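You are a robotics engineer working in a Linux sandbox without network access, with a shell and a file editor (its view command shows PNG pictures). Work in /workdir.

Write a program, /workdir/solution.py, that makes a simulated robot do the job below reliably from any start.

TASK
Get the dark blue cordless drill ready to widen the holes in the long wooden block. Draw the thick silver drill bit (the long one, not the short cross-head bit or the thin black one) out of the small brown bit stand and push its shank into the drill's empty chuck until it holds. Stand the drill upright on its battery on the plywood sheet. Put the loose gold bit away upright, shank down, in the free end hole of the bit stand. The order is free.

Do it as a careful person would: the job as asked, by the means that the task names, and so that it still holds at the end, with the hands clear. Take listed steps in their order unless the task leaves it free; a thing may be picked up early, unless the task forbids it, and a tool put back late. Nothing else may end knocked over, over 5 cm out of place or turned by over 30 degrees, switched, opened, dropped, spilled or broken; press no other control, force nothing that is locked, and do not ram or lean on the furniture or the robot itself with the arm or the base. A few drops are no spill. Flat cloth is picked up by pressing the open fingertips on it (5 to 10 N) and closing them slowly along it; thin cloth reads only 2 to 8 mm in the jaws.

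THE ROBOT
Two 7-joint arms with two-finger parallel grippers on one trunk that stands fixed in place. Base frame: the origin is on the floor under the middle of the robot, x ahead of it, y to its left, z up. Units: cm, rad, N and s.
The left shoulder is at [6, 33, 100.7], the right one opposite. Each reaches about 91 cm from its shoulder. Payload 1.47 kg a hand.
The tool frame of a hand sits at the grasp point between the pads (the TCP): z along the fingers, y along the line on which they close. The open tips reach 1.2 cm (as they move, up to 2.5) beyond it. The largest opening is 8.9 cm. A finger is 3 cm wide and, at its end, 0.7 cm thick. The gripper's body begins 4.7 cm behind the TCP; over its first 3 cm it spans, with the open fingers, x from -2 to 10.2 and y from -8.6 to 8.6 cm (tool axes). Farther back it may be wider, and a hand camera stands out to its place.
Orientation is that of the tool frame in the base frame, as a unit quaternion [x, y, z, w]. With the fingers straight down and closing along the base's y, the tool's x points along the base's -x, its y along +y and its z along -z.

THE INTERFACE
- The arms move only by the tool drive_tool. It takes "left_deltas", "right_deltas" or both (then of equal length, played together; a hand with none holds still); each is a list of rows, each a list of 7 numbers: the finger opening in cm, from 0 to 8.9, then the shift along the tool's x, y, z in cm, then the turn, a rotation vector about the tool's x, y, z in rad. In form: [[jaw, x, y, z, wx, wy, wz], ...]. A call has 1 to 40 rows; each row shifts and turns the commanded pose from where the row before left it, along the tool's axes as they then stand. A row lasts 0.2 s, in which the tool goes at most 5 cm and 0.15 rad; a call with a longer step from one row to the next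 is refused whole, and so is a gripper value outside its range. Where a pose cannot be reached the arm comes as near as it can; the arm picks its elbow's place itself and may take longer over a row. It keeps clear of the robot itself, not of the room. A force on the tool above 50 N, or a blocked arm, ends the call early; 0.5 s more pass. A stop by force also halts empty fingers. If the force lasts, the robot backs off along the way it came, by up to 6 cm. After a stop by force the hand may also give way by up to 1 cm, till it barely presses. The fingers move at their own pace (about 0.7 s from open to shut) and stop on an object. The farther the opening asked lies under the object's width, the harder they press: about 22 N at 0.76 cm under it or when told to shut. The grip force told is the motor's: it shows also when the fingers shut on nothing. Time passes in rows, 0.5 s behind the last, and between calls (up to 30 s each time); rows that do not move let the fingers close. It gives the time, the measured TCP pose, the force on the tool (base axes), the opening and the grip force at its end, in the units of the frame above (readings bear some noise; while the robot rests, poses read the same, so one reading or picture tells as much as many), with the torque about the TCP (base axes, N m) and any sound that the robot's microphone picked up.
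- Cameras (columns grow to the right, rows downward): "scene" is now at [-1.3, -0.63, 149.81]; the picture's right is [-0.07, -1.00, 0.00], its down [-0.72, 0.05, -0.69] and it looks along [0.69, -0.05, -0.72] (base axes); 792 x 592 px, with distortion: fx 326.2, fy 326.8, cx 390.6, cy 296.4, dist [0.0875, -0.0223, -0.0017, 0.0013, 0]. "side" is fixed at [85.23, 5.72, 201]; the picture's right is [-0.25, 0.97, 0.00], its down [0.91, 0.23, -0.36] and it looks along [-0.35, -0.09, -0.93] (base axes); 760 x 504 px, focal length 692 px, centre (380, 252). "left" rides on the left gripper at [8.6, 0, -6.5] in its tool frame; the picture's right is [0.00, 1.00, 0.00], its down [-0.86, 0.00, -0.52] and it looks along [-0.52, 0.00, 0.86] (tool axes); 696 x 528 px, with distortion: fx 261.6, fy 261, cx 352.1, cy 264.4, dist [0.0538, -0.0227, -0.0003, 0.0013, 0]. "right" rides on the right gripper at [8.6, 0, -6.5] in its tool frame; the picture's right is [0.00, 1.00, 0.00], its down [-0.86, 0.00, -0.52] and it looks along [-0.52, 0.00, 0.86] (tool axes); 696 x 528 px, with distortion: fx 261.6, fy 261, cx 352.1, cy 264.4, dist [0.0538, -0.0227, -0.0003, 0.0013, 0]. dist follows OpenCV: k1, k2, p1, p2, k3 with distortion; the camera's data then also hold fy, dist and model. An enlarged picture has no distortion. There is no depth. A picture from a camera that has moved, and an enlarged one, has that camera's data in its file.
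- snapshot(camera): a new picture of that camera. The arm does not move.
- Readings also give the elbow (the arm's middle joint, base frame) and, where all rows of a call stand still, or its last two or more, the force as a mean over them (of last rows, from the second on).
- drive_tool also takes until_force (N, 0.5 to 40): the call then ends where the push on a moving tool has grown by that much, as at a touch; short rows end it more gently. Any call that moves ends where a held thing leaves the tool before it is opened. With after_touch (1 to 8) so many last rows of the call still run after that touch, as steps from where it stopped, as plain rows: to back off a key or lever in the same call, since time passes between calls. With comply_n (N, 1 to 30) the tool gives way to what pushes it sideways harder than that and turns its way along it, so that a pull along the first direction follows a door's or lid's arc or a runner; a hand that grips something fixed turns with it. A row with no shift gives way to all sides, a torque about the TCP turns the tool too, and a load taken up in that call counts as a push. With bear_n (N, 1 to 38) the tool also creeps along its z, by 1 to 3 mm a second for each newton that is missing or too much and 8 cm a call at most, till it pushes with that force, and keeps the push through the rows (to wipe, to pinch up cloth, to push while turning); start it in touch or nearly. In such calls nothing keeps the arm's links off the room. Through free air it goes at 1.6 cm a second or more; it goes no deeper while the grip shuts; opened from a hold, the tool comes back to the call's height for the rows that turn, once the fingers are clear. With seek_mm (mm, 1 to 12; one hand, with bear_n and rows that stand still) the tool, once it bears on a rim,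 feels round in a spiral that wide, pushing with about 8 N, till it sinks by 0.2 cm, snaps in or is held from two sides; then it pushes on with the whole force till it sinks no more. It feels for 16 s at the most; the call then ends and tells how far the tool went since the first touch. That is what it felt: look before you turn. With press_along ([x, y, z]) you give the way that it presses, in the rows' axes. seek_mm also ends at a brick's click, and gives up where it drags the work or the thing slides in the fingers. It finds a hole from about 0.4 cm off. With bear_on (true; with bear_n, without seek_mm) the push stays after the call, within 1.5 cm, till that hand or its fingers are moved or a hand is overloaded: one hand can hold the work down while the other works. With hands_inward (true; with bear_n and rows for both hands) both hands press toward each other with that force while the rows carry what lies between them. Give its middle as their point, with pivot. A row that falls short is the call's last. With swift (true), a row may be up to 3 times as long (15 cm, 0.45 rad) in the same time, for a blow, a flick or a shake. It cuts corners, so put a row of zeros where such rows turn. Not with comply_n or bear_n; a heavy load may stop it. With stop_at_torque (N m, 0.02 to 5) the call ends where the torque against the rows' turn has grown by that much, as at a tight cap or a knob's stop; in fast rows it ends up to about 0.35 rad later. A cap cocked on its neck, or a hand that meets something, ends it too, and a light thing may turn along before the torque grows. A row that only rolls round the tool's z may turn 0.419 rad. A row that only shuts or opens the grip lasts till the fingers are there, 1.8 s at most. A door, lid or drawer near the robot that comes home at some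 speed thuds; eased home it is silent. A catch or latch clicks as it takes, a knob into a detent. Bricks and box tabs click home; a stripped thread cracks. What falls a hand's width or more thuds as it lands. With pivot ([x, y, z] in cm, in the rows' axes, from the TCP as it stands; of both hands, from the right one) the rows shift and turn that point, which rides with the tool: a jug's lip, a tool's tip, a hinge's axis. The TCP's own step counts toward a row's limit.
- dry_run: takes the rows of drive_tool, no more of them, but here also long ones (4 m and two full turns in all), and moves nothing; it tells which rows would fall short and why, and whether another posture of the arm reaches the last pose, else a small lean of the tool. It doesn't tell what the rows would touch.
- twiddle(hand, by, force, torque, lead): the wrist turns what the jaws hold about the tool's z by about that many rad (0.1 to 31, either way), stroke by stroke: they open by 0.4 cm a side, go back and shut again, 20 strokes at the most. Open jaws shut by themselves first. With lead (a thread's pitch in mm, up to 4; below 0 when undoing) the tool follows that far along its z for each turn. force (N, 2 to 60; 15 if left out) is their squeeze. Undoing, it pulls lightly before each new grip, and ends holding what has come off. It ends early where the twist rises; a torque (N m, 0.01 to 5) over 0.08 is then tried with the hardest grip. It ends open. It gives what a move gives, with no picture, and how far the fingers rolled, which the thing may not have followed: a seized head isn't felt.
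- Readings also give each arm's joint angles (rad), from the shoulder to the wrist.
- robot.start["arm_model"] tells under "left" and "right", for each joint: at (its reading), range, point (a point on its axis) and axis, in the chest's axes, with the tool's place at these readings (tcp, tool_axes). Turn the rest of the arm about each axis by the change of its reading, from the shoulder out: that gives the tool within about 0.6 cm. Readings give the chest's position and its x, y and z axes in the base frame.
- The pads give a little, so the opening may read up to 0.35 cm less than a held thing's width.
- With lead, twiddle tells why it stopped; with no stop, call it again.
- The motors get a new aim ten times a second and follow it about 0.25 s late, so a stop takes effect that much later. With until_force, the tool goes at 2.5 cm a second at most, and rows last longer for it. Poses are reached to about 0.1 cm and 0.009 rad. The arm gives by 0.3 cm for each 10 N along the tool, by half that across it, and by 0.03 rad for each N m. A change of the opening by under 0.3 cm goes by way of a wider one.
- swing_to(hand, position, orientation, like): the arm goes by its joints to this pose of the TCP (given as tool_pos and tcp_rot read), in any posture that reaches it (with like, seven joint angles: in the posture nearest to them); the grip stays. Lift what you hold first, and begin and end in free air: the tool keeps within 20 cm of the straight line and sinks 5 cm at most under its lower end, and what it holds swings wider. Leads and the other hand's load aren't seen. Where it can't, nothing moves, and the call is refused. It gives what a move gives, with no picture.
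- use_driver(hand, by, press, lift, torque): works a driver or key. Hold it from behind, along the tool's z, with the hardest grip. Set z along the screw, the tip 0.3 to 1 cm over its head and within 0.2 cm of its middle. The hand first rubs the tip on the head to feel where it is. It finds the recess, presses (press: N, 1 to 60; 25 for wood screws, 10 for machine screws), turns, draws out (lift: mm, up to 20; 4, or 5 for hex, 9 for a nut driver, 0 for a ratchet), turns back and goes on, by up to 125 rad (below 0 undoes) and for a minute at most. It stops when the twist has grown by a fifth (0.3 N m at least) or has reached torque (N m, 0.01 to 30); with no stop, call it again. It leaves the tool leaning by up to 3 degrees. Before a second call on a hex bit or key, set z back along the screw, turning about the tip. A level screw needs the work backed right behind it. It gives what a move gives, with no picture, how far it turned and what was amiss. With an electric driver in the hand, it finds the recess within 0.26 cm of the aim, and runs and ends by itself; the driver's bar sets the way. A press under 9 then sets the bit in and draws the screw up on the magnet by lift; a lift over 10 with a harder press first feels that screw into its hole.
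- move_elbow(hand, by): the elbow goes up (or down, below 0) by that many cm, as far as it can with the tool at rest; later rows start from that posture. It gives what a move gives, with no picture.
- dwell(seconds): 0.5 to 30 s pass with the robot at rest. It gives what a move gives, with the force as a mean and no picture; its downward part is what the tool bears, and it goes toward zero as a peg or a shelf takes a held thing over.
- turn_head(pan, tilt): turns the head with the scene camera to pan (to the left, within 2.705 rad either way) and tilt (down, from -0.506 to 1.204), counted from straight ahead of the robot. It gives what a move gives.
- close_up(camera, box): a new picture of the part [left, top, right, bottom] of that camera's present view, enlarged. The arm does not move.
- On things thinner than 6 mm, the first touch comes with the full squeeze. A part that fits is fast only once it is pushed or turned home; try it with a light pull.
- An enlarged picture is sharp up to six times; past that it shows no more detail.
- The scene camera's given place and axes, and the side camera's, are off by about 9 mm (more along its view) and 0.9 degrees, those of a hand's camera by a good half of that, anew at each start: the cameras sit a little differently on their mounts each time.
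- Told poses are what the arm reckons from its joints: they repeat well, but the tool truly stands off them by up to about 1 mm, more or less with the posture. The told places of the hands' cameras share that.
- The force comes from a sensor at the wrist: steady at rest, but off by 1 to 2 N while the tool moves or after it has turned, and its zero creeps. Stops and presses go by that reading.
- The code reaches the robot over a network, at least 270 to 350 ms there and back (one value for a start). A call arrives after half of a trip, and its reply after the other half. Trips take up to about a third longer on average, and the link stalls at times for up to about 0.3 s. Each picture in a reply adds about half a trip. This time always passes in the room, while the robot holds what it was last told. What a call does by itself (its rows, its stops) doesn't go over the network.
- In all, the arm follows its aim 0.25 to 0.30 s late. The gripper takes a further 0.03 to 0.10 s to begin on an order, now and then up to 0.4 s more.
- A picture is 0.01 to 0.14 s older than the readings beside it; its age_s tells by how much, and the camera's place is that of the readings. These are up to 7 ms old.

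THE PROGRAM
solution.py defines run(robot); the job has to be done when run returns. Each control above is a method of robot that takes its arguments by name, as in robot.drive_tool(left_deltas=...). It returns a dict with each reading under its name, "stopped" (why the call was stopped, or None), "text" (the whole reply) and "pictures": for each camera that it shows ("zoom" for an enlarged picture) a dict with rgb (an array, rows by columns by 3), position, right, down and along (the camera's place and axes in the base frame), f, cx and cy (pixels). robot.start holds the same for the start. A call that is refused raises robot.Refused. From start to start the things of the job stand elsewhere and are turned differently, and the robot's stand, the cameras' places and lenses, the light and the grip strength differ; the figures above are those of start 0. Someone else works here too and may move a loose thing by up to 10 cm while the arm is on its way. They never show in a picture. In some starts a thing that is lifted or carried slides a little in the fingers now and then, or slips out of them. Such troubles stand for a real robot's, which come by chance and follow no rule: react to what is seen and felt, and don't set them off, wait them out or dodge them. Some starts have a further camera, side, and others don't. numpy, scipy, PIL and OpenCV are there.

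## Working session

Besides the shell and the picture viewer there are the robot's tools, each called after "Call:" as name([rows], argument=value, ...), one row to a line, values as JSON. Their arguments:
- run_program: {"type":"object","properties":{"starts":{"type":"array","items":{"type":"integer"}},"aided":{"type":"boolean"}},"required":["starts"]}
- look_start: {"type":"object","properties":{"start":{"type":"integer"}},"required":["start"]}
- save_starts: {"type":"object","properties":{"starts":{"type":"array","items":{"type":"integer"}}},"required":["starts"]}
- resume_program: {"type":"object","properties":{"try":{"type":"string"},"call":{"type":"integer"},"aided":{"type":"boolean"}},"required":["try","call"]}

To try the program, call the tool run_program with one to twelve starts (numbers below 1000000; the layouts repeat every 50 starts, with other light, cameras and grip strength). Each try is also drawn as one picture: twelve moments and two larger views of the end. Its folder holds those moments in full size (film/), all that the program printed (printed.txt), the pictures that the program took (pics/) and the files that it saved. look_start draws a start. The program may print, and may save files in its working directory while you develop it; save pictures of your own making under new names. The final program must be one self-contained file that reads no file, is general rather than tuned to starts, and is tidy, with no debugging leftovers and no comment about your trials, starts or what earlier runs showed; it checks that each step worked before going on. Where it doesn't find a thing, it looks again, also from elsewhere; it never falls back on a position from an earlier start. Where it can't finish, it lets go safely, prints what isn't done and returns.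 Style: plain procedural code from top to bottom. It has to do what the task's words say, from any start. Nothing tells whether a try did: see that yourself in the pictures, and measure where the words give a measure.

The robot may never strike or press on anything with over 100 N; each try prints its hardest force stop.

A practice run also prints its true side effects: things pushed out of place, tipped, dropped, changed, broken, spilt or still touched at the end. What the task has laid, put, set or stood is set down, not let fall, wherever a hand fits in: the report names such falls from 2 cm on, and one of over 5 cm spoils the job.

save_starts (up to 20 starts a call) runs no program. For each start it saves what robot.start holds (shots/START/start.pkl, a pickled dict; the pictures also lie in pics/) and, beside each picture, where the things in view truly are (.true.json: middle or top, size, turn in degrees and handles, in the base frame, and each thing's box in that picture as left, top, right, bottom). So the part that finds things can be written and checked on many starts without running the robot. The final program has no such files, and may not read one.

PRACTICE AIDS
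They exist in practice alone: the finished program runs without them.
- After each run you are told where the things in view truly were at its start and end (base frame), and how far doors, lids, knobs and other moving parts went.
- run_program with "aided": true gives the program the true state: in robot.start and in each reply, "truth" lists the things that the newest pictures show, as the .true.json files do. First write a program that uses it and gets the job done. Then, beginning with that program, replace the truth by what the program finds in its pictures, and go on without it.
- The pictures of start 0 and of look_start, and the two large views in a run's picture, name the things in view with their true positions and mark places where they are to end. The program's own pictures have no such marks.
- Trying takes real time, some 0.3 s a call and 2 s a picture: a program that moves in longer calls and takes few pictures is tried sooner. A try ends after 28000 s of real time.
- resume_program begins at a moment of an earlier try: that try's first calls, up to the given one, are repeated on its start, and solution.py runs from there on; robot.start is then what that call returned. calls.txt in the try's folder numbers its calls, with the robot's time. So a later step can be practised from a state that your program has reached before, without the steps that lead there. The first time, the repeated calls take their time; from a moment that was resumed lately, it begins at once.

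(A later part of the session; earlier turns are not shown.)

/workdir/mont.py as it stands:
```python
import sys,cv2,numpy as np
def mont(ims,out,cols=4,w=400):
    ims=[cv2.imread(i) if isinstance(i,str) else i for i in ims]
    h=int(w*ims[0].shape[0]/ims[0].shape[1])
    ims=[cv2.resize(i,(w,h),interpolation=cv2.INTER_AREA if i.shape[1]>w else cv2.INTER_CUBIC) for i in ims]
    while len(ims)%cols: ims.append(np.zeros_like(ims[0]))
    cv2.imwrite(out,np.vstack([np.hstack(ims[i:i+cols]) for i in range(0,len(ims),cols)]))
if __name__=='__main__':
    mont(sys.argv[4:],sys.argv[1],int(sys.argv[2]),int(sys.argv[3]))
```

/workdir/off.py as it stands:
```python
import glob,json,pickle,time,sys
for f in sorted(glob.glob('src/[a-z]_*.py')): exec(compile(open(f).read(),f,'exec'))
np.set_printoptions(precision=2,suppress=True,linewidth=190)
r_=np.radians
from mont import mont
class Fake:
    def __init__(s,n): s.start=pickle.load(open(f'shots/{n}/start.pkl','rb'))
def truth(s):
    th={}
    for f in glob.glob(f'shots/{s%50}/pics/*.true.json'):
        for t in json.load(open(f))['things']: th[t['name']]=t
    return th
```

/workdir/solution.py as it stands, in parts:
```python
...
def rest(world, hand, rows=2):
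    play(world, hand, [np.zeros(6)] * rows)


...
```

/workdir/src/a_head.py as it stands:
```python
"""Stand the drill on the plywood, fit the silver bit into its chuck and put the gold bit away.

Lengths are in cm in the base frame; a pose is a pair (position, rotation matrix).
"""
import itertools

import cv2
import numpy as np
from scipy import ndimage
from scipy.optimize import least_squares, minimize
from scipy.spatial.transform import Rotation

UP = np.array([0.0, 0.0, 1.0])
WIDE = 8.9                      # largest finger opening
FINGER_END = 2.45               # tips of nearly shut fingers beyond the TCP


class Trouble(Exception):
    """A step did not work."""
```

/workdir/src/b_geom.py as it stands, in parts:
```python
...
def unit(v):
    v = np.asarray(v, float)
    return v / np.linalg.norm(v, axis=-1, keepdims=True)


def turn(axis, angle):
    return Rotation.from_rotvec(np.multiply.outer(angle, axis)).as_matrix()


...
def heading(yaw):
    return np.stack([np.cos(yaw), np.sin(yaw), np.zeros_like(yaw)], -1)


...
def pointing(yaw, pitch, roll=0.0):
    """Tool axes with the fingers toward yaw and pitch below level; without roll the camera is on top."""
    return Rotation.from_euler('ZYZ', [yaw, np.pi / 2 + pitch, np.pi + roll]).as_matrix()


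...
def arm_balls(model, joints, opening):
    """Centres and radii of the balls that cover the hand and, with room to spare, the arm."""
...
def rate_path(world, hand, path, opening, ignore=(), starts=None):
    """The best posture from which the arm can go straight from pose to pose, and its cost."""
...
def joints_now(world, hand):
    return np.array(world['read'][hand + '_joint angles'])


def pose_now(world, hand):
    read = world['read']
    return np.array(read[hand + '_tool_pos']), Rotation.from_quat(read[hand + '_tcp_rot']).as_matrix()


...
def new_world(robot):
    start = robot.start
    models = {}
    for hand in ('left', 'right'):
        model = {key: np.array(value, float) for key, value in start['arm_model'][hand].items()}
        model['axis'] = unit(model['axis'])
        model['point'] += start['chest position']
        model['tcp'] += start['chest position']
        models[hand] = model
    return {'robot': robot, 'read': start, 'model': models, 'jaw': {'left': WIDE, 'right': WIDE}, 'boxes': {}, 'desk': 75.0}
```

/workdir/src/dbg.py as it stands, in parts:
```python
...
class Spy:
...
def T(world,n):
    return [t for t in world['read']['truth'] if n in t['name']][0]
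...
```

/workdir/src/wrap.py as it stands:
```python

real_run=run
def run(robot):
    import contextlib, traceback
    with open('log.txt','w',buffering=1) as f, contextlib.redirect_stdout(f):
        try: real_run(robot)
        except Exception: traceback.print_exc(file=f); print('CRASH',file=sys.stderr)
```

```bash
cd /workdir; cat > t2.py <<'E'
exec(open('off.py').read())
for s in (33,34,21,22):
  for order in ((85.5,83),(83,85.5)):
    w=new_world(Fake(s)); th=truth(s); o=np.array(th['cordless angle drill']['centre'])-[65,33.1,94.4]
    q=rate_path(w,'right',[(np.array([42,-50,112.]),pointing(r_(60),r_(30)))],WIDE)[0]; w['read']['right_joint angles']=q
    h=np.array(th['first bit stand hole']['top'])+2.4*UP; yaw=r_(th['first bit stand hole']['yaw']); u=heading(yaw)
    w['boxes']={'block':(np.array([55.6,-4.2,85.1])+o,np.array([18,4.5]),0.),'clamp':(np.array([42.4,5.5,83.6])+o,np.array([7,7]),0.),'drill':(np.array([57,-22,109.3])+o,np.array([12,4]),0.),
      'stand':(h-5.25*u,np.array([7,3]),yaw),'b1':(h-3.5*u+(order[0]-78.4)*UP,np.array([.3,.3]),yaw),'b2':(h-7*u+(order[1]-78.4)*UP,np.array([.3,.3]),yaw)}
    out=f'{s:2d} {h[:2]} {np.degrees(yaw):5.0f} '
    for pit,g in((3,7.5),(3,9),(10,8.5),(20,8.5),(30,8)):
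        c=[]
        for y in range(-150,151,10):
            R=pointing(r_(y),r_(pit)); t=h+g*UP-2.15*R[:,2]
            c.append(rate_path(w,'left',[(t+9*UP,R),(t-1.5*UP,R)],1.4)[1])
        c=np.array(c); out+=f' | {pit},{g}: {c.min():6.1f} at {c.argmin()*10-150:4d} n={np.sum(c<20):2d}'
    print(out)
E
time python3 t2.py; python3 mont.py v/a.jpg 2 760 shots/33/pics/000_side.png shots/34/pics/000_side.png shots/33/pics/000_left.png shots/34/pics/000_left.png
```

```text
33 [62.8  7.8]   -90  | 3,7.5:    6.8 at  -40 n= 1 | 3,9:  107.5 at  -90 n= 0 | 10,8.5:    3.8 at  -30 n= 7 | 20,8.5:    1.0 at   40 n=14 | 30,8:    0.8 at    0 n=14
33 [62.8  7.8]   -90  | 3,7.5:    5.4 at  -40 n= 1 | 3,9:  106.0 at  -40 n= 0 | 10,8.5:    3.4 at  -30 n= 8 | 20,8.5:    0.7 at  -30 n=20 | 30,8:    0.6 at  -10 n=20
34 [70.2  2. ]   -86  | 3,7.5:    8.7 at  -40 n= 1 | 3,9:    9.0 at  -40 n= 1 | 10,8.5:    2.7 at  -30 n= 7 | 20,8.5:    1.0 at   40 n=10 | 30,8:    0.9 at  -10 n=10
34 [70.2  2. ]   -86  | 3,7.5:    7.4 at  -40 n= 1 | 3,9:    7.7 at  -40 n= 1 | 10,8.5:    2.5 at  -30 n= 7 | 20,8.5:    0.7 at  -30 n=16 | 30,8:    0.6 at  -10 n=16
21 [84.7 26. ]   -14  | 3,7.5:    3.8 at   40 n= 4 | 3,9:    3.3 at   40 n= 4 | 10,8.5:    3.5 at   50 n= 6 | 20,8.5:    2.4 at   50 n= 6 | 30,8:    2.2 at   50 n= 4
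21 [84.7 26. ]   -14  | 3,7.5:    3.1 at   40 n= 4 | 3,9:    1.6 at   40 n= 4 | 10,8.5:    1.5 at   40 n= 6 | 20,8.5:    1.1 at   40 n=14 | 30,8:    0.7 at  -60 n=12
22 [71.9  6.4]   -17  | 3,7.5:    1.8 at  -80 n= 4 | 3,9:    1.4 at  -90 n= 5 | 10,8.5:    1.0 at  -90 n= 5 | 20,8.5:    0.8 at  -90 n=10 | 30,8:    0.8 at  -90 n=10
22 [71.9  6.4]   -17  | 3,7.5:    1.6 at  -80 n= 5 | 3,9:    0.4 at  -80 n= 5 | 10,8.5:    0.4 at  -90 n= 5 | 20,8.5:    0.3 at  -90 n=17 | 30,8:    0.4 at  -90 n=17
real	0m23.287s
user	0m21.205s
sys	0m2.185s
```

View /workdir/v/a.jpg

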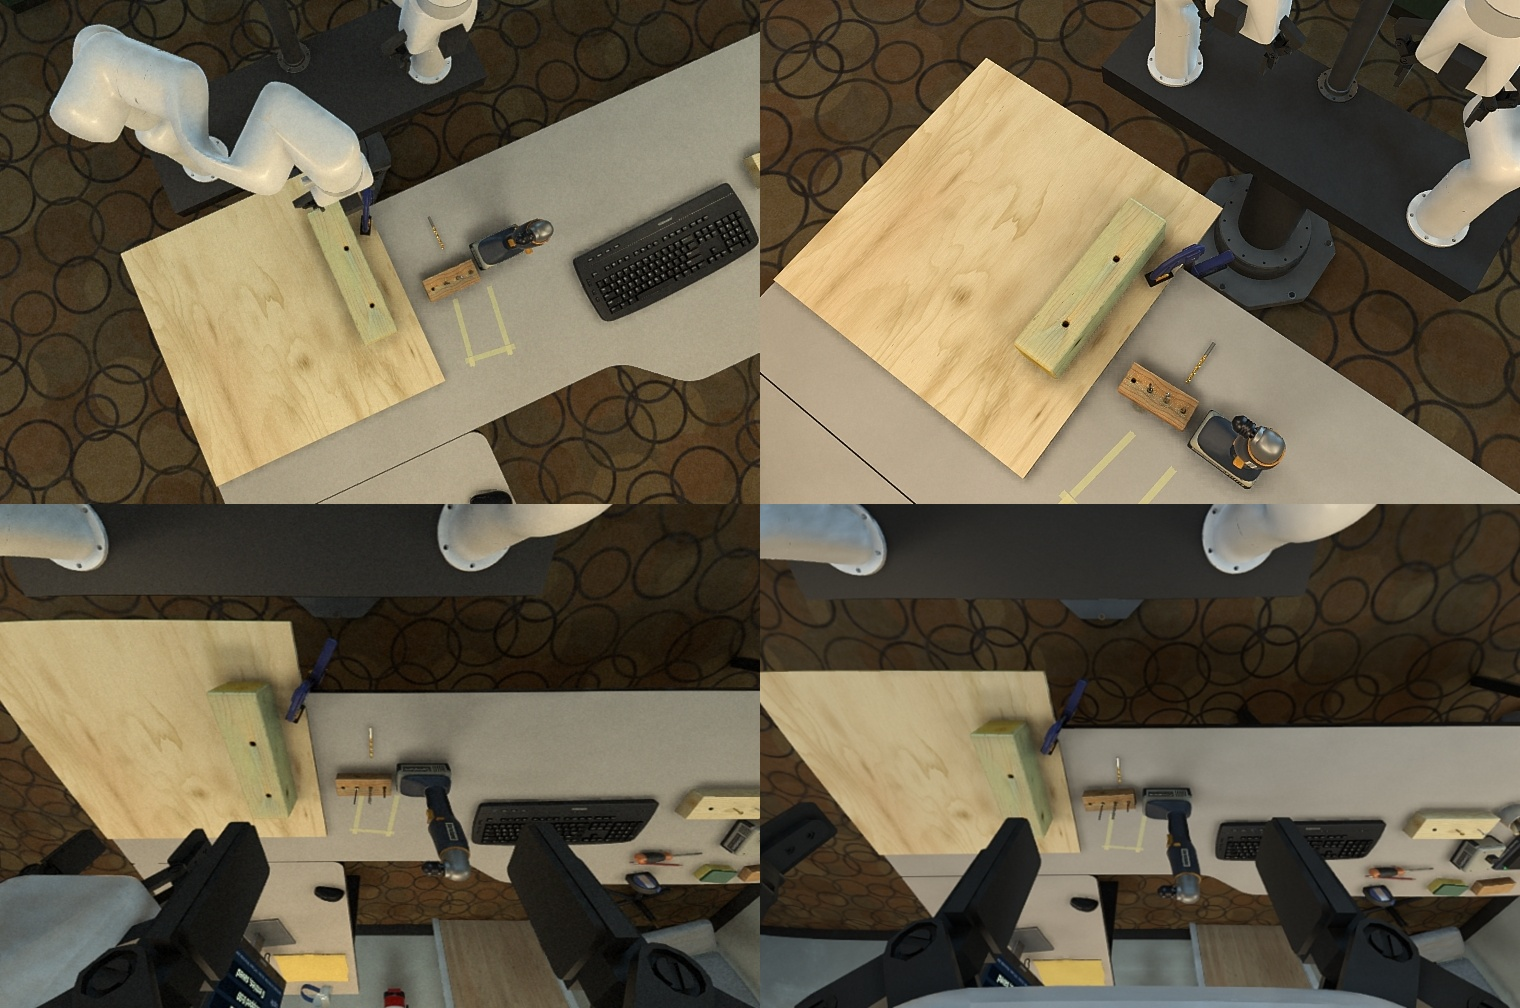

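```bash
cd /workdir; cat > src/c_see.py <<'E'

# ---------------------------------------------------------------- pictures

def as_picture(world, camera, shown):
    lens = np.array([[shown['f'], 0, shown['cx']], [0, shown.get('fy', shown['f']), shown['cy']], [0, 0, 1]])
    axes = Rotation.from_matrix(np.column_stack([shown['right'], shown['down'], shown['along']])).as_matrix()
    balls = [arm_balls(world['model'][hand], joints_now(world, hand), world['read'][hand + '_opening']) for hand in world['model']]
    picture = {'camera': camera, 'rgb': np.asarray(shown['rgb'], np.uint8), 'told': (np.array(shown['position'], float), axes),
               'lens': lens, 'dist': np.array(shown.get('dist', np.zeros(5)), float),
               'balls': np.vstack([np.column_stack([centres[0], radii]) for centres, radii in balls])}
    return remount(picture, world['mount'][camera])


def remount(picture, error):
    """Correct the told camera pose by the shift and turn of its mount."""
    place, axes = picture['told']
    picture['place'], picture['axes'] = place + axes @ error[:3], axes @ turn(error[3:], 1)
    return picture


def project(picture, points):
    local = (points - picture['place']) @ picture['axes']
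    depth = np.maximum(local[..., 2], 0.4 * np.hypot(local[..., 0], local[..., 1]) + 1e-6)
    x, y = local[..., 0] / depth, local[..., 1] / depth
    (k1, k2, p1, p2, k3), lens, square = picture['dist'], picture['lens'], x * x + y * y
    swell = 1 + square * (k1 + square * (k2 + square * k3)) + 2 * (p1 * y + p2 * x)
    swell = np.where(square < 4, swell, 1)
    return np.stack([lens[0, 0] * (x * swell + p2 * square) + lens[0, 2], lens[1, 1] * (y * swell + p1 * square) + lens[1, 2]], -1)


def sights(picture, pixels):
    """Lines of sight in the camera's axes."""
    flat = cv2.undistortPoints(np.array(pixels, float).reshape(-1, 1, 2), picture['lens'], picture['dist'])[:, 0]
    return unit(np.column_stack([flat, np.ones(len(flat))]))


def snap(world, camera, point=None, radius=0):
    """A new picture, enlarged round a point if one is given."""
    if point is None:
        world['whole'][camera] = as_picture(world, camera, world['robot'].snapshot(camera=camera)['pictures'][camera])
        return world['whole'][camera]
    view = dict(world['whole'][camera])
    if camera != 'scene':
        place, tool = pose_now(world, camera)
        view['place'], view['axes'] = place + tool @ EYE, tool @ EYE_AXES
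    size = np.array(view['rgb'].shape[1::-1])
    corners = project(view, point + radius * np.vstack([view['axes'].T[:2], -view['axes'].T[:2]]))
    half = np.clip((np.ptp(corners, axis=0) / size).max(), 1 / 6, 1) * size / 2
    middle = np.clip(corners.mean(0), half, size - half)
    box = np.r_[middle - half, middle + half].round().astype(int).tolist()
    return as_picture(world, camera, world['robot'].close_up(camera=camera, box=box)['pictures']['zoom'])


def eye_pose(target, yaw, pitch, roll, distance):
    """The tool pose from which the hand's camera sees a target just clear of the fingers (angles in degrees)."""
    tool = pointing(*np.radians([yaw, pitch, roll]))
    return target - tool @ (EYE + distance * unit([-0.3, 0, 0.95])), tool


def sheet_of_points(middle, half, step, across=(1, 0, 0), down=(0, 1, 0)):
    """A grid of points in a plane, level unless other directions are given for its columns and rows."""
    columns, rows = (step * np.arange(-round(h / step), round(h / step) + 1) for h in half)
    return middle + np.multiply.outer(rows, down)[:, None] + np.multiply.outer(columns, across)


def colours(picture, points, unhidden=False):
    """The colours seen at a grid of points; NaN outside the picture and, if asked, where the robot hides them."""
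    rgb = picture['rgb'].astype(np.float32)
    if unhidden:
        rows, columns = np.mgrid[2:rgb.shape[0]:4, 2:rgb.shape[1]:4]
        offsets, radii = (picture['balls'][:, :3] - picture['place']) @ picture['axes'], np.maximum(picture['balls'][:, 3] + 0.3, 1.2)
        reach = np.sqrt(np.maximum((offsets ** 2).sum(1) - radii ** 2, 0))
        hit = ((sights(picture, np.dstack([columns, rows])) @ offsets.T > reach) & (reach > 2)).any(1)
        rgb[cv2.resize(hit.reshape(rows.shape).astype(np.uint8), rgb.shape[1::-1]) > 0] = np.nan
    return cv2.remap(rgb, project(picture, points).astype(np.float32), None, cv2.INTER_LINEAR, borderValue=(np.nan,) * 3)

E
python3 - <<'E'
import re
p='/workdir/src/a_head.py'; s=open(p).read()
s=s.replace("\n\nclass Trouble","EYE = np.array([8.6, 0, -6.5])  # the hand's camera and its axes, in tool axes\nEYE_AXES = np.array([[0, -0.857, -0.515], [1, 0, 0], [0, -0.515, 0.857]])\n\n\nclass Trouble")
open(p,'w').write(s)
p='/workdir/src/b_geom.py'; s=open(p).read()
s=s.replace("""    return {'robot': robot, 'read': start, 'model': models, 'jaw': {'left': WIDE, 'right': WIDE}, 'boxes': {}, 'desk': 75.0}""","""    return {'robot': robot, 'read': start, 'model': models, 'jaw': {'left': WIDE, 'right': WIDE}, 'boxes': {}, 'desk': 75.0,
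            'mount': {camera: np.zeros(6) for camera in ('left', 'right', 'scene')}, 'whole': {}}""")
open(p,'w').write(s)
E
cat src/a_head.py | tail -12
cat > t3.py <<'E'
exec(open('off.py').read())
w=new_world(Fake(0))
p=as_picture(w,'left',w['read']['pictures']['left']); P,R=pose_now(w,'left'); print(R.T@(p['place']-P)); print((R.T@p['axes']).round(4).tolist())
w['boxes']={'unknown':(np.array([78,0,110.]),np.array([40,90]),0.)}
q,c=rate_path(w,'right',[(np.array([30,-52,118.]),pointing(r_(50),r_(40)))],WIDE); print(q,c); w['read']['right_joint angles']=q
for tg in ([58,15,76.],[58,-8,76.]):
  for roll in (0,90,-90,180):
    for pitch in (35,55,73,90):
        print(tg,roll,pitch,' '.join(f'{rate_path(w,"left",[eye_pose(np.array(tg),y,pitch,roll,58)],WIDE)[1]:6.1f}' for y in range(-150,181,30)), eye_pose(np.array(tg),0,pitch,roll,58)[0])
E
python3 t3.py
```

```text
UP = np.array([0.0, 0.0, 1.0])
WIDE = 8.9                      # largest finger opening
FINGER_END = 2.45               # tips of nearly shut fingers beyond the TCP
EYE = np.array([8.6, 0, -6.5])  # the hand's camera and its axes, in tool axes
EYE_AXES = np.array([[0, -0.857, -0.515], [1, 0, 0], [0, -0.515, 0.857]])


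class Trouble(Exception):
    """A step did not work."""


[ 8.63 -0.12 -6.47]
[[-0.0012, -0.8566, -0.516], [1.0, -0.0017, 0.0005], [-0.0013, -0.516, 0.8566]]
[-0.93 -0.4  -0.27  2.    0.7   1.9  -1.92] 0.19332734329481363
[58, 15, 76.0] 0 35    inf    inf  121.3  121.2    0.9    0.9    1.0    inf    inf    inf    inf    inf [ 23.1   15.   111.26]
[58, 15, 76.0] 0 55    inf    inf    0.2    0.2    0.3    0.5    0.7    inf    inf    inf    inf    inf [ 37.27  15.   121.07]
[58, 15, 76.0] 0 73    inf    inf    inf    0.2    0.3    0.7    0.5    inf    inf    inf    inf    inf [ 52.21  15.   125.27]
[58, 15, 76.0] 0 90    1.3    inf    inf    inf    inf    inf    inf    inf    inf    1.2    1.8    0.6 [ 66.87  15.   124.81]
[58, 15, 76.0] 90 35    inf    inf  469.6    1.3    4.2    0.5  162.5    inf    inf    inf    inf    inf [ 18.02   6.13 104.  ]
[58, 15, 76.0] 90 55    inf    inf    1.9    0.2    0.2    0.3    0.4    inf    inf    inf    inf    inf [ 30.     6.13 115.98]
[58, 15, 76.0] 90 73    inf    inf    0.2    0.1    0.1    0.1    0.3    inf    inf    inf    inf    inf [ 43.73   6.13 122.68]
[58, 15, 76.0] 90 90    1.2    1.8    0.6    1.3    inf    inf    inf    inf    inf    inf    inf    inf [ 58.     6.13 124.81]
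[58, 15, 76.0] -90 35    inf    inf    inf  321.7    1.2    2.3    0.1  193.8    inf    inf    inf    inf [ 18.02  23.87 104.  ]
[58, 15, 76.0] -90 55    inf    inf    inf    2.0    0.6    0.9    0.4    0.2    inf    inf    inf    inf [ 30.    23.87 115.98]
[58, 15, 76.0] -90 73    inf    inf    inf    0.5    0.6    0.8    1.2    1.5    inf    inf    inf    inf [ 43.73  23.87 122.68]
[58, 15, 76.0] -90 90    inf    inf    inf    inf    inf    inf    1.2    1.8    0.6    1.3    inf    inf [ 58.    23.87 124.81]
[58, 15, 76.0] 180 35    inf    inf    inf  156.4    4.2    1.8  112.4    inf    inf    inf    inf    inf [12.93 15.   96.73]
[58, 15, 76.0] 180 55    inf    inf  129.9  130.0    1.1    0.1    0.1    inf    inf    inf    inf    inf [ 22.74  15.   110.9 ]
[58, 15, 76.0] 180 73    inf    inf    0.7    0.9    0.2    0.0    0.1    inf    inf    inf    inf    inf [ 35.25  15.   120.08]
[58, 15, 76.0] 180 90    inf    inf    inf    1.2    1.8    0.6    1.3    inf    inf    inf    inf    inf [ 49.13  15.   124.81]
[58, -8, 76.0] 0 35    inf    inf  121.2  121.3    0.7    0.9    inf    inf    inf    inf    inf    inf [ 23.1   -8.   111.26]
[58, -8, 76.0] 0 55    inf    inf    0.2    0.2    0.4    0.6    inf    inf    inf    inf    inf    inf [ 37.27  -8.   121.07]
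[58, -8, 76.0] 0 73    inf    inf    inf    inf    inf    inf    inf    inf    inf    inf    inf    inf [ 52.21  -8.   125.27]
[58, -8, 76.0] 0 90    inf    inf    inf    inf    inf    inf    inf    inf    inf    inf    inf    inf [ 66.87  -8.   124.81]
[58, -8, 76.0] 90 35    inf    inf  469.9    1.0    1.2  109.3    inf    inf    inf    inf    inf    inf [ 18.02 -16.87 104.  ]
[58, -8, 76.0] 90 55    inf    inf    1.9    0.1    0.2    0.3    inf    inf    inf    inf    inf    inf [ 30.   -16.87 115.98]
[58, -8, 76.0] 90 73    inf    inf    0.6    0.1    0.1    inf    inf    inf    inf    inf    inf    inf [ 43.73 -16.87 122.68]
[58, -8, 76.0] 90 90    inf    inf    inf    inf    inf    inf    inf    inf    inf    inf    inf    inf [ 58.   -16.87 124.81]
[58, -8, 76.0] -90 35    inf    inf  468.8  321.6    1.7    0.2  455.5    inf    inf    inf    inf    inf [ 18.02   0.87 104.  ]
[58, -8, 76.0] -90 55    inf    inf    2.2    2.1    0.8    1.2    1.4    inf    inf    inf    inf    inf [ 30.     0.87 115.98]
[58, -8, 76.0] -90 73    inf    inf    inf    0.5    1.0    1.3    2.4    inf    inf    inf    inf    inf [ 43.73   0.87 122.68]
[58, -8, 76.0] -90 90    inf    inf    inf    inf    inf    inf    inf    inf    inf    inf    inf    inf [ 58.     0.87 124.81]
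[58, -8, 76.0] 180 35    inf    inf  914.9  156.4    4.8    0.9    inf    inf    inf    inf    inf    inf [12.93 -8.   96.73]
[58, -8, 76.0] 180 55    inf    inf  129.9  130.2    0.1    0.1    inf    inf    inf    inf    inf    inf [ 22.74  -8.   110.9 ]
[58, -8, 76.0] 180 73    inf    inf    0.8    1.1    0.3    0.1    inf    inf    inf    inf    inf    inf [ 35.25  -8.   120.08]
[58, -8, 76.0] 180 90    inf    inf    inf    inf    inf    inf    inf    inf    inf    inf    inf    inf [ 49.13  -8.   124.81]
```

```bash
cd /workdir; cat > x7.py <<'E'
def run(robot):
    robot=Spy(robot); w=new_world(robot)
    w['boxes']={'unknown':(np.array([78,0,110.]),np.array([40,90]),0.)}
    w['read']=robot.turn_head(pan=0.05,tilt=0.85); print(list(w['read']),w['read']['pictures'].keys())
    reach(w,'right',[(0,[(np.array([30,-52,118.]),pointing(np.radians(50),np.radians(40)))],0)],WIDE)
    pics=[]; poses=[]
    for y,yaw,pitch,roll in ((15,0,73,180),(-8,-60,60,90),(15,30,60,90),(-8,0,45,0),(15,-30,60,-90),(15,0,73,0),(-8,-90,55,0),(15,-90,45,0)):
        reach(w,'left',[(0,[eye_pose(np.array([58,y,76.]),yaw,pitch,roll,58)],0)],WIDE)
        pics.append(snap(w,'left')); poses.append(pose_now(w,'left'))
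    pics.append(snap(w,'scene')); rest(w,'left')
    pickle.dump((pics,poses,robot.start['truth'],w['read']['truth']),open('survey.pkl','wb'))
E
cat src/[a-z]_*.py src/dbg.py x7.py src/wrap.py > solution.py
```

```text
(no output)
```

Call:
run_program(starts=[0,7], aided=true)

```text
start 0: the program ran to its end; ended at 41 s after 28 calls; force stops 0; side effects: none; picture: runs/012_start0/film.png
truly, at the start (base frame, cm): drill chuck middle [65.0, 31.0, 106.2], turned to -0.0 degrees (shut 0.0, open 360.0); cordless angle drill middle [65.0, 33.1, 94.4], turned -90.0 degrees; plywood sheet top [62.0, -22.0, 76.2], turned 90.0 degrees; gold drill bit middle [54.8, 20.0, 75.3], turned 90.0 degrees; first bit stand hole top [53.2, 14.0, 76.0], turned -177.0 degrees
truly, at the end (base frame, cm): drill chuck middle [65.0, 31.0, 106.2], turned to -0.0 degrees (shut 0.0, open 360.0); cordless angle drill middle [65.0, 33.1, 94.4], turned -90.0 degrees; plywood sheet top [62.0, -22.0, 76.2], turned 90.0 degrees; gold drill bit middle [54.8, 20.0, 75.3], turned 90.0 degrees; first bit stand hole top [53.2, 14.0, 76.0], turned -177.0 degrees; drill direction switch middle [65.5, 33.9, 96.2], slid to 0.5 (shut -0.5, open 0.5); drill trigger middle [65.0, 32.6, 92.9], slid to -0.0 (shut 0.0, open 0.7); two amp-hour battery pack middle [65.0, 32.8, 78.6], turned -90.0 degrees
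truly, parts that move: drill chuck turns from 0 (shut) to 360 (open) degrees: -0 at the start, -0 to -0 on the way, -0 at the end; drill direction switch slides from -5 (shut) to 5 (open) mm: 5 at the start, 5 to 5 on the way, 5 at the end; drill trigger slides from 0 (shut) to 7 (open) mm: -0 at the start, -0 to -0 on the way, -0 at the end

start 7: the program ran to its end; ended at 42 s after 28 calls; force stops 0; side effects: none; picture: runs/012_start7/film.png
truly, at the start (base frame, cm): drill chuck middle [65.0, 31.0, 106.2], turned to -0.0 degrees (shut 0.0, open 360.0); cordless angle drill middle [65.0, 33.1, 94.4], turned -90.0 degrees; plywood sheet top [62.0, -22.0, 76.2], turned 90.0 degrees; gold drill bit middle [54.8, 20.0, 75.3], turned 90.0 degrees; first bit stand hole top [51.2, 28.6, 76.0], turned -23.0 degrees; thick silver drill bit middle [44.8, 31.4, 80.7], turned -23.0 degrees; cross-head driver bit middle [41.6, 32.8, 79.5], turned -23.0 degrees
truly, at the end (base frame, cm): drill chuck middle [65.0, 31.0, 106.2], turned to -0.0 degrees (shut 0.0, open 360.0); cordless angle drill middle [65.0, 33.1, 94.4], turned -90.0 degrees; plywood sheet top [62.0, -22.0, 76.2], turned 90.0 degrees; gold drill bit middle [54.8, 20.0, 75.3], turned 90.0 degrees; first bit stand hole top [51.2, 28.6, 76.0], turned -23.0 degrees; drill direction switch middle [65.5, 33.9, 96.2], slid to 0.5 (shut -0.5, open 0.5); drill trigger middle [65.0, 32.6, 92.9], slid to -0.0 (shut 0.0, open 0.7); thick silver drill bit middle [44.8, 31.4, 80.7], turned -23.0 degrees; thin black drill bit middle [48.0, 30.0, 80.7], turned -23.0 degrees; two amp-hour battery pack middle [65.0, 32.8, 78.6], turned -90.0 degrees; cross-head driver bit middle [41.6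, 32.8, 79.5], turned -23.0 degrees; bit stand middle [46.4, 30.7, 76.7], turned 67.0 degrees
truly, parts that move: drill chuck turns from 0 (shut) to 360 (open) degrees: -0 at the start, -0 to -0 on the way, -0 at the end; drill direction switch slides from -5 (shut) to 5 (open) mm: 5 at the start, 5 to 5 on the way, 5 at the end; drill trigger slides from 0 (shut) to 7 (open) mm: -0 at the start, -0 to -0 on the way, -0 at the end
```

```bash
cd /workdir; cut -c1-200 runs/012_start7/log.txt; python3 mont.py v/a.jpg 3 640 $(ls runs/012_start7/pics/*.png | grep -v 000_)
```

```text
['stopped', 'text', 't', 'left_tool_pos', 'left_tcp_rot', 'left_contact_force', 'left_moment', 'left_opening', 'left_finger_force', 'left_joint angles', 'left_elbow', 'right_tool_pos', 'right_tcp_rot'
   # 2 travel<reach r t 3.7 [37.78, -30.59, 131.25] F [0.4, -0.3, 0.0] op 8.9 0.1 q [-0.2 -0.4 -0.   1.5  0.4  1.8 -2.2]  
   # 3 travel<reach r t 5.7 [29.97, -52.04, 118.01] F [0.6, -0.1, -0.4] op 8.9 0.1 q [-0.9 -0.4 -0.3  2.   0.7  1.9 -1.9]  
   # 4 travel<reach l t 7.3 [35.27, 15.02, 120.1] F [0.2, 0.5, -0.4] op 8.9 0.0 q [ 0.9 -0.6 -0.1  2.  -0.3  1.5 -2.4]  
   # 5 snapshot {'camera': 'left'}
   # 6 travel<reach l t 9.5 [37.28, 10.94, 127.39] F [1.7, 2.3, -0.6] op 8.9 0.1 q [ 0.6 -0.6 -0.   1.9  0.1  1.3 -2.2]  
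   # 7 travel<reach l t 10.8 [38.08, 8.69, 118.23] F [1.3, 2.2, -0.4] op 8.9 0.0 q [ 0.6 -0.6 -0.1  2.1  0.2  1.1 -2.1]  
   # 8 snapshot {'camera': 'left'}
   # 9 travel<reach l t 14.1 [38.53, -3.22, 121.94] F [2.4, 6.5, -1.1] op 8.9 0.1 q [ 0.9 -0.1  0.1  1.6 -0.3  1.4 -0.7]  
   # 10 travel<reach l t 15.8 [41.23, -4.87, 118.23] F [3.2, 8.2, -1.7] op 8.9 0.1 q [ 1.   0.1  0.1  1.3 -0.5  1.7 -0. ]  
   # 11 snapshot {'camera': 'left'}
   # 12 travel<reach l t 18.8 [29.95, -9.66, 121.08] F [4.0, 7.6, -1.4] op 8.9 0.1 q [ 1.1 -0.2  0.3  1.7 -0.7  1.4  1.1]  
   # 13 travel<reach l t 20.3 [29.72, -8.01, 116.76] F [4.0, 7.4, -1.4] op 8.9 0.0 q [ 1.3 -0.2  0.1  1.9 -0.8  1.3  1.5]  
   # 14 snapshot {'camera': 'left'}
   # 15 travel<reach l t 22.7 [33.62, 5.1, 129.07] F [4.2, 7.0, -1.5] op 8.9 0.0 q [ 0.7 -0.7  0.4  2.  -0.7  1.2  1.4]  
   # 16 travel<reach l t 25.4 [41.29, 34.85, 118.24] F [2.5, 6.0, -0.8] op 8.9 0.0 q [ 0.3 -0.8 -0.3  2.2  0.   1.2  1. ]  
   # 17 snapshot {'camera': 'left'}
   # 18 travel<reach l t 28.7 [50.9, 20.54, 123.02] F [3.3, 7.8, -1.2] op 8.9 0.0 q [ 1.1 -0.2 -0.7  1.5 -0.   1.5  0.6]  
   # 19 travel<reach l t 30.2 [52.13, 15.0, 125.27] F [3.1, 8.3, -1.5] op 8.9 0.0 q [ 1.5 -0.  -1.   1.3 -0.2  1.6  0.4]  
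   # 20 snapshot {'camera': 'left'}
   # 21 travel<reach l t 33.4 [53.45, 8.75, 126.56] F [2.7, 6.5, -1.2] op 8.9 0.1 q [ 0.7  0.1 -0.5  1.2  0.4  1.6 -0.8]  
   # 22 travel<reach l t 35.9 [57.98, 12.76, 121.05] F [2.2, 4.4, -0.8] op 8.9 0.2 q [ 0.2  0.2 -0.2  1.2  0.6  1.6 -1.4]  
   # 23 snapshot {'camera': 'left'}
   # 24 travel<reach l t 38.1 [60.83, 33.41, 126.53] F [3.3, 4.9, -1.1] op 8.9 0.1 q [-0.3  0.4 -0.1  0.9  0.8  1.9 -1.7]  
   # 25 travel<reach l t 39.4 [58.02, 43.17, 116.85] F [2.5, 3.9, -0.4] op 8.9 0.1 q [-0.5  0.5 -0.   0.9  0.8  2.  -1.9]  
   # 26 snapshot {'camera': 'left'}
   # 27 snapshot {'camera': 'scene'}
   # 28 play<rest l t 41.7 [58.03, 43.22, 116.77] F [2.5, 4.0, -0.6] op 8.9 0.0 q [-0.5  0.5 -0.   0.9  0.8  2.  -1.9]  {'_mean force': [2.44, 4.16, -0.4]}
```

View /workdir/v/a.jpg

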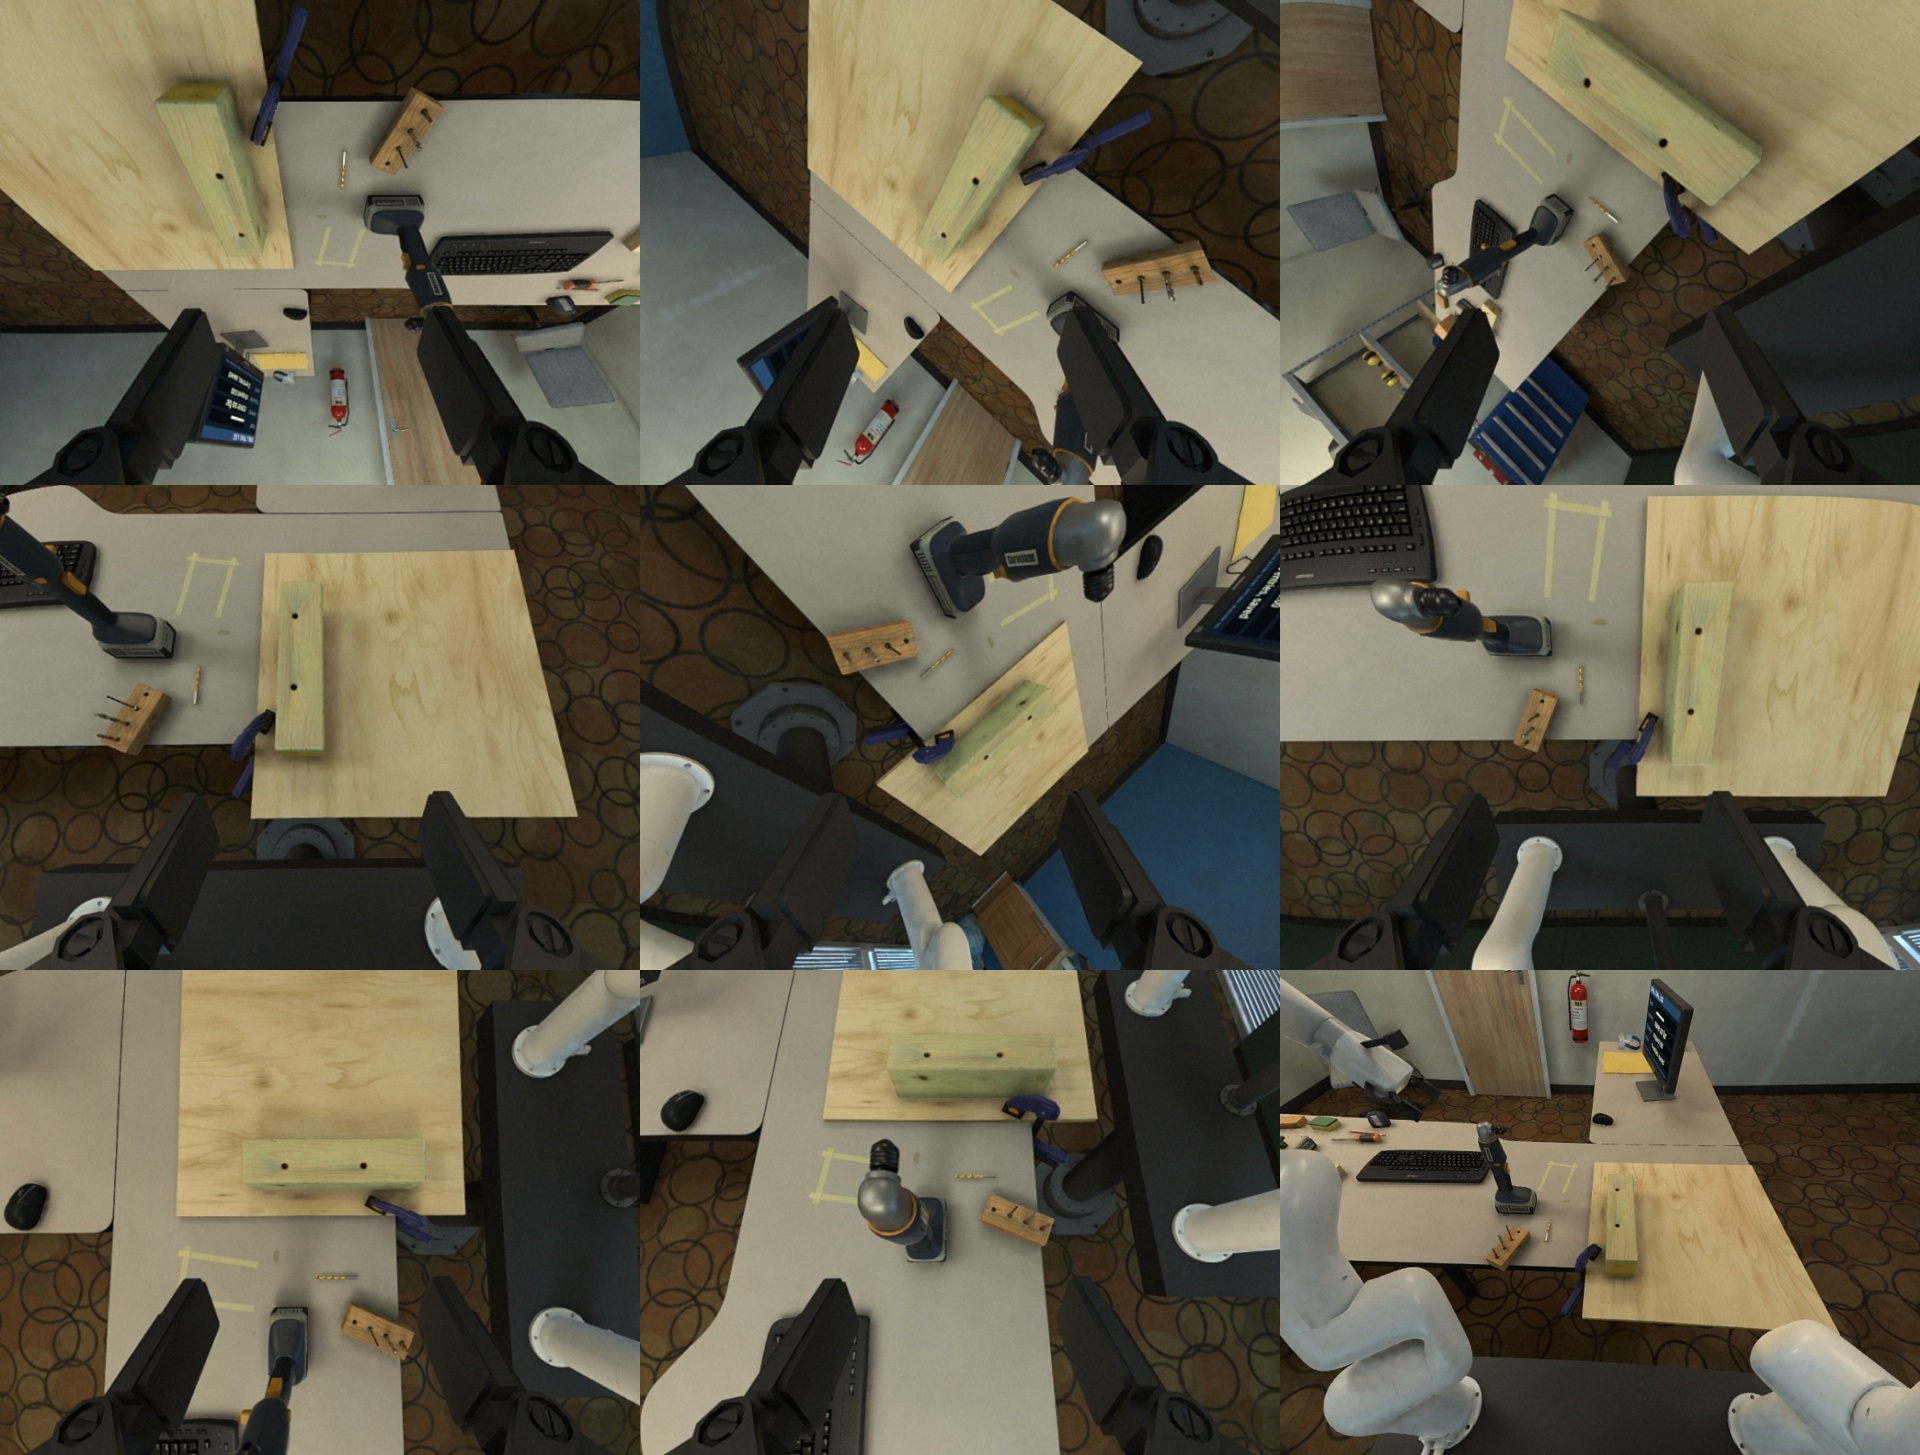

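```bash
cd /workdir; sed -i "s/        pics.append(snap(w,'left'));/        rest(w,'left',1); pics.append(snap(w,'left'));/" x7.py; cat src/[a-z]_*.py src/dbg.py x7.py src/wrap.py > solution.py
```

```text
(no output)
```

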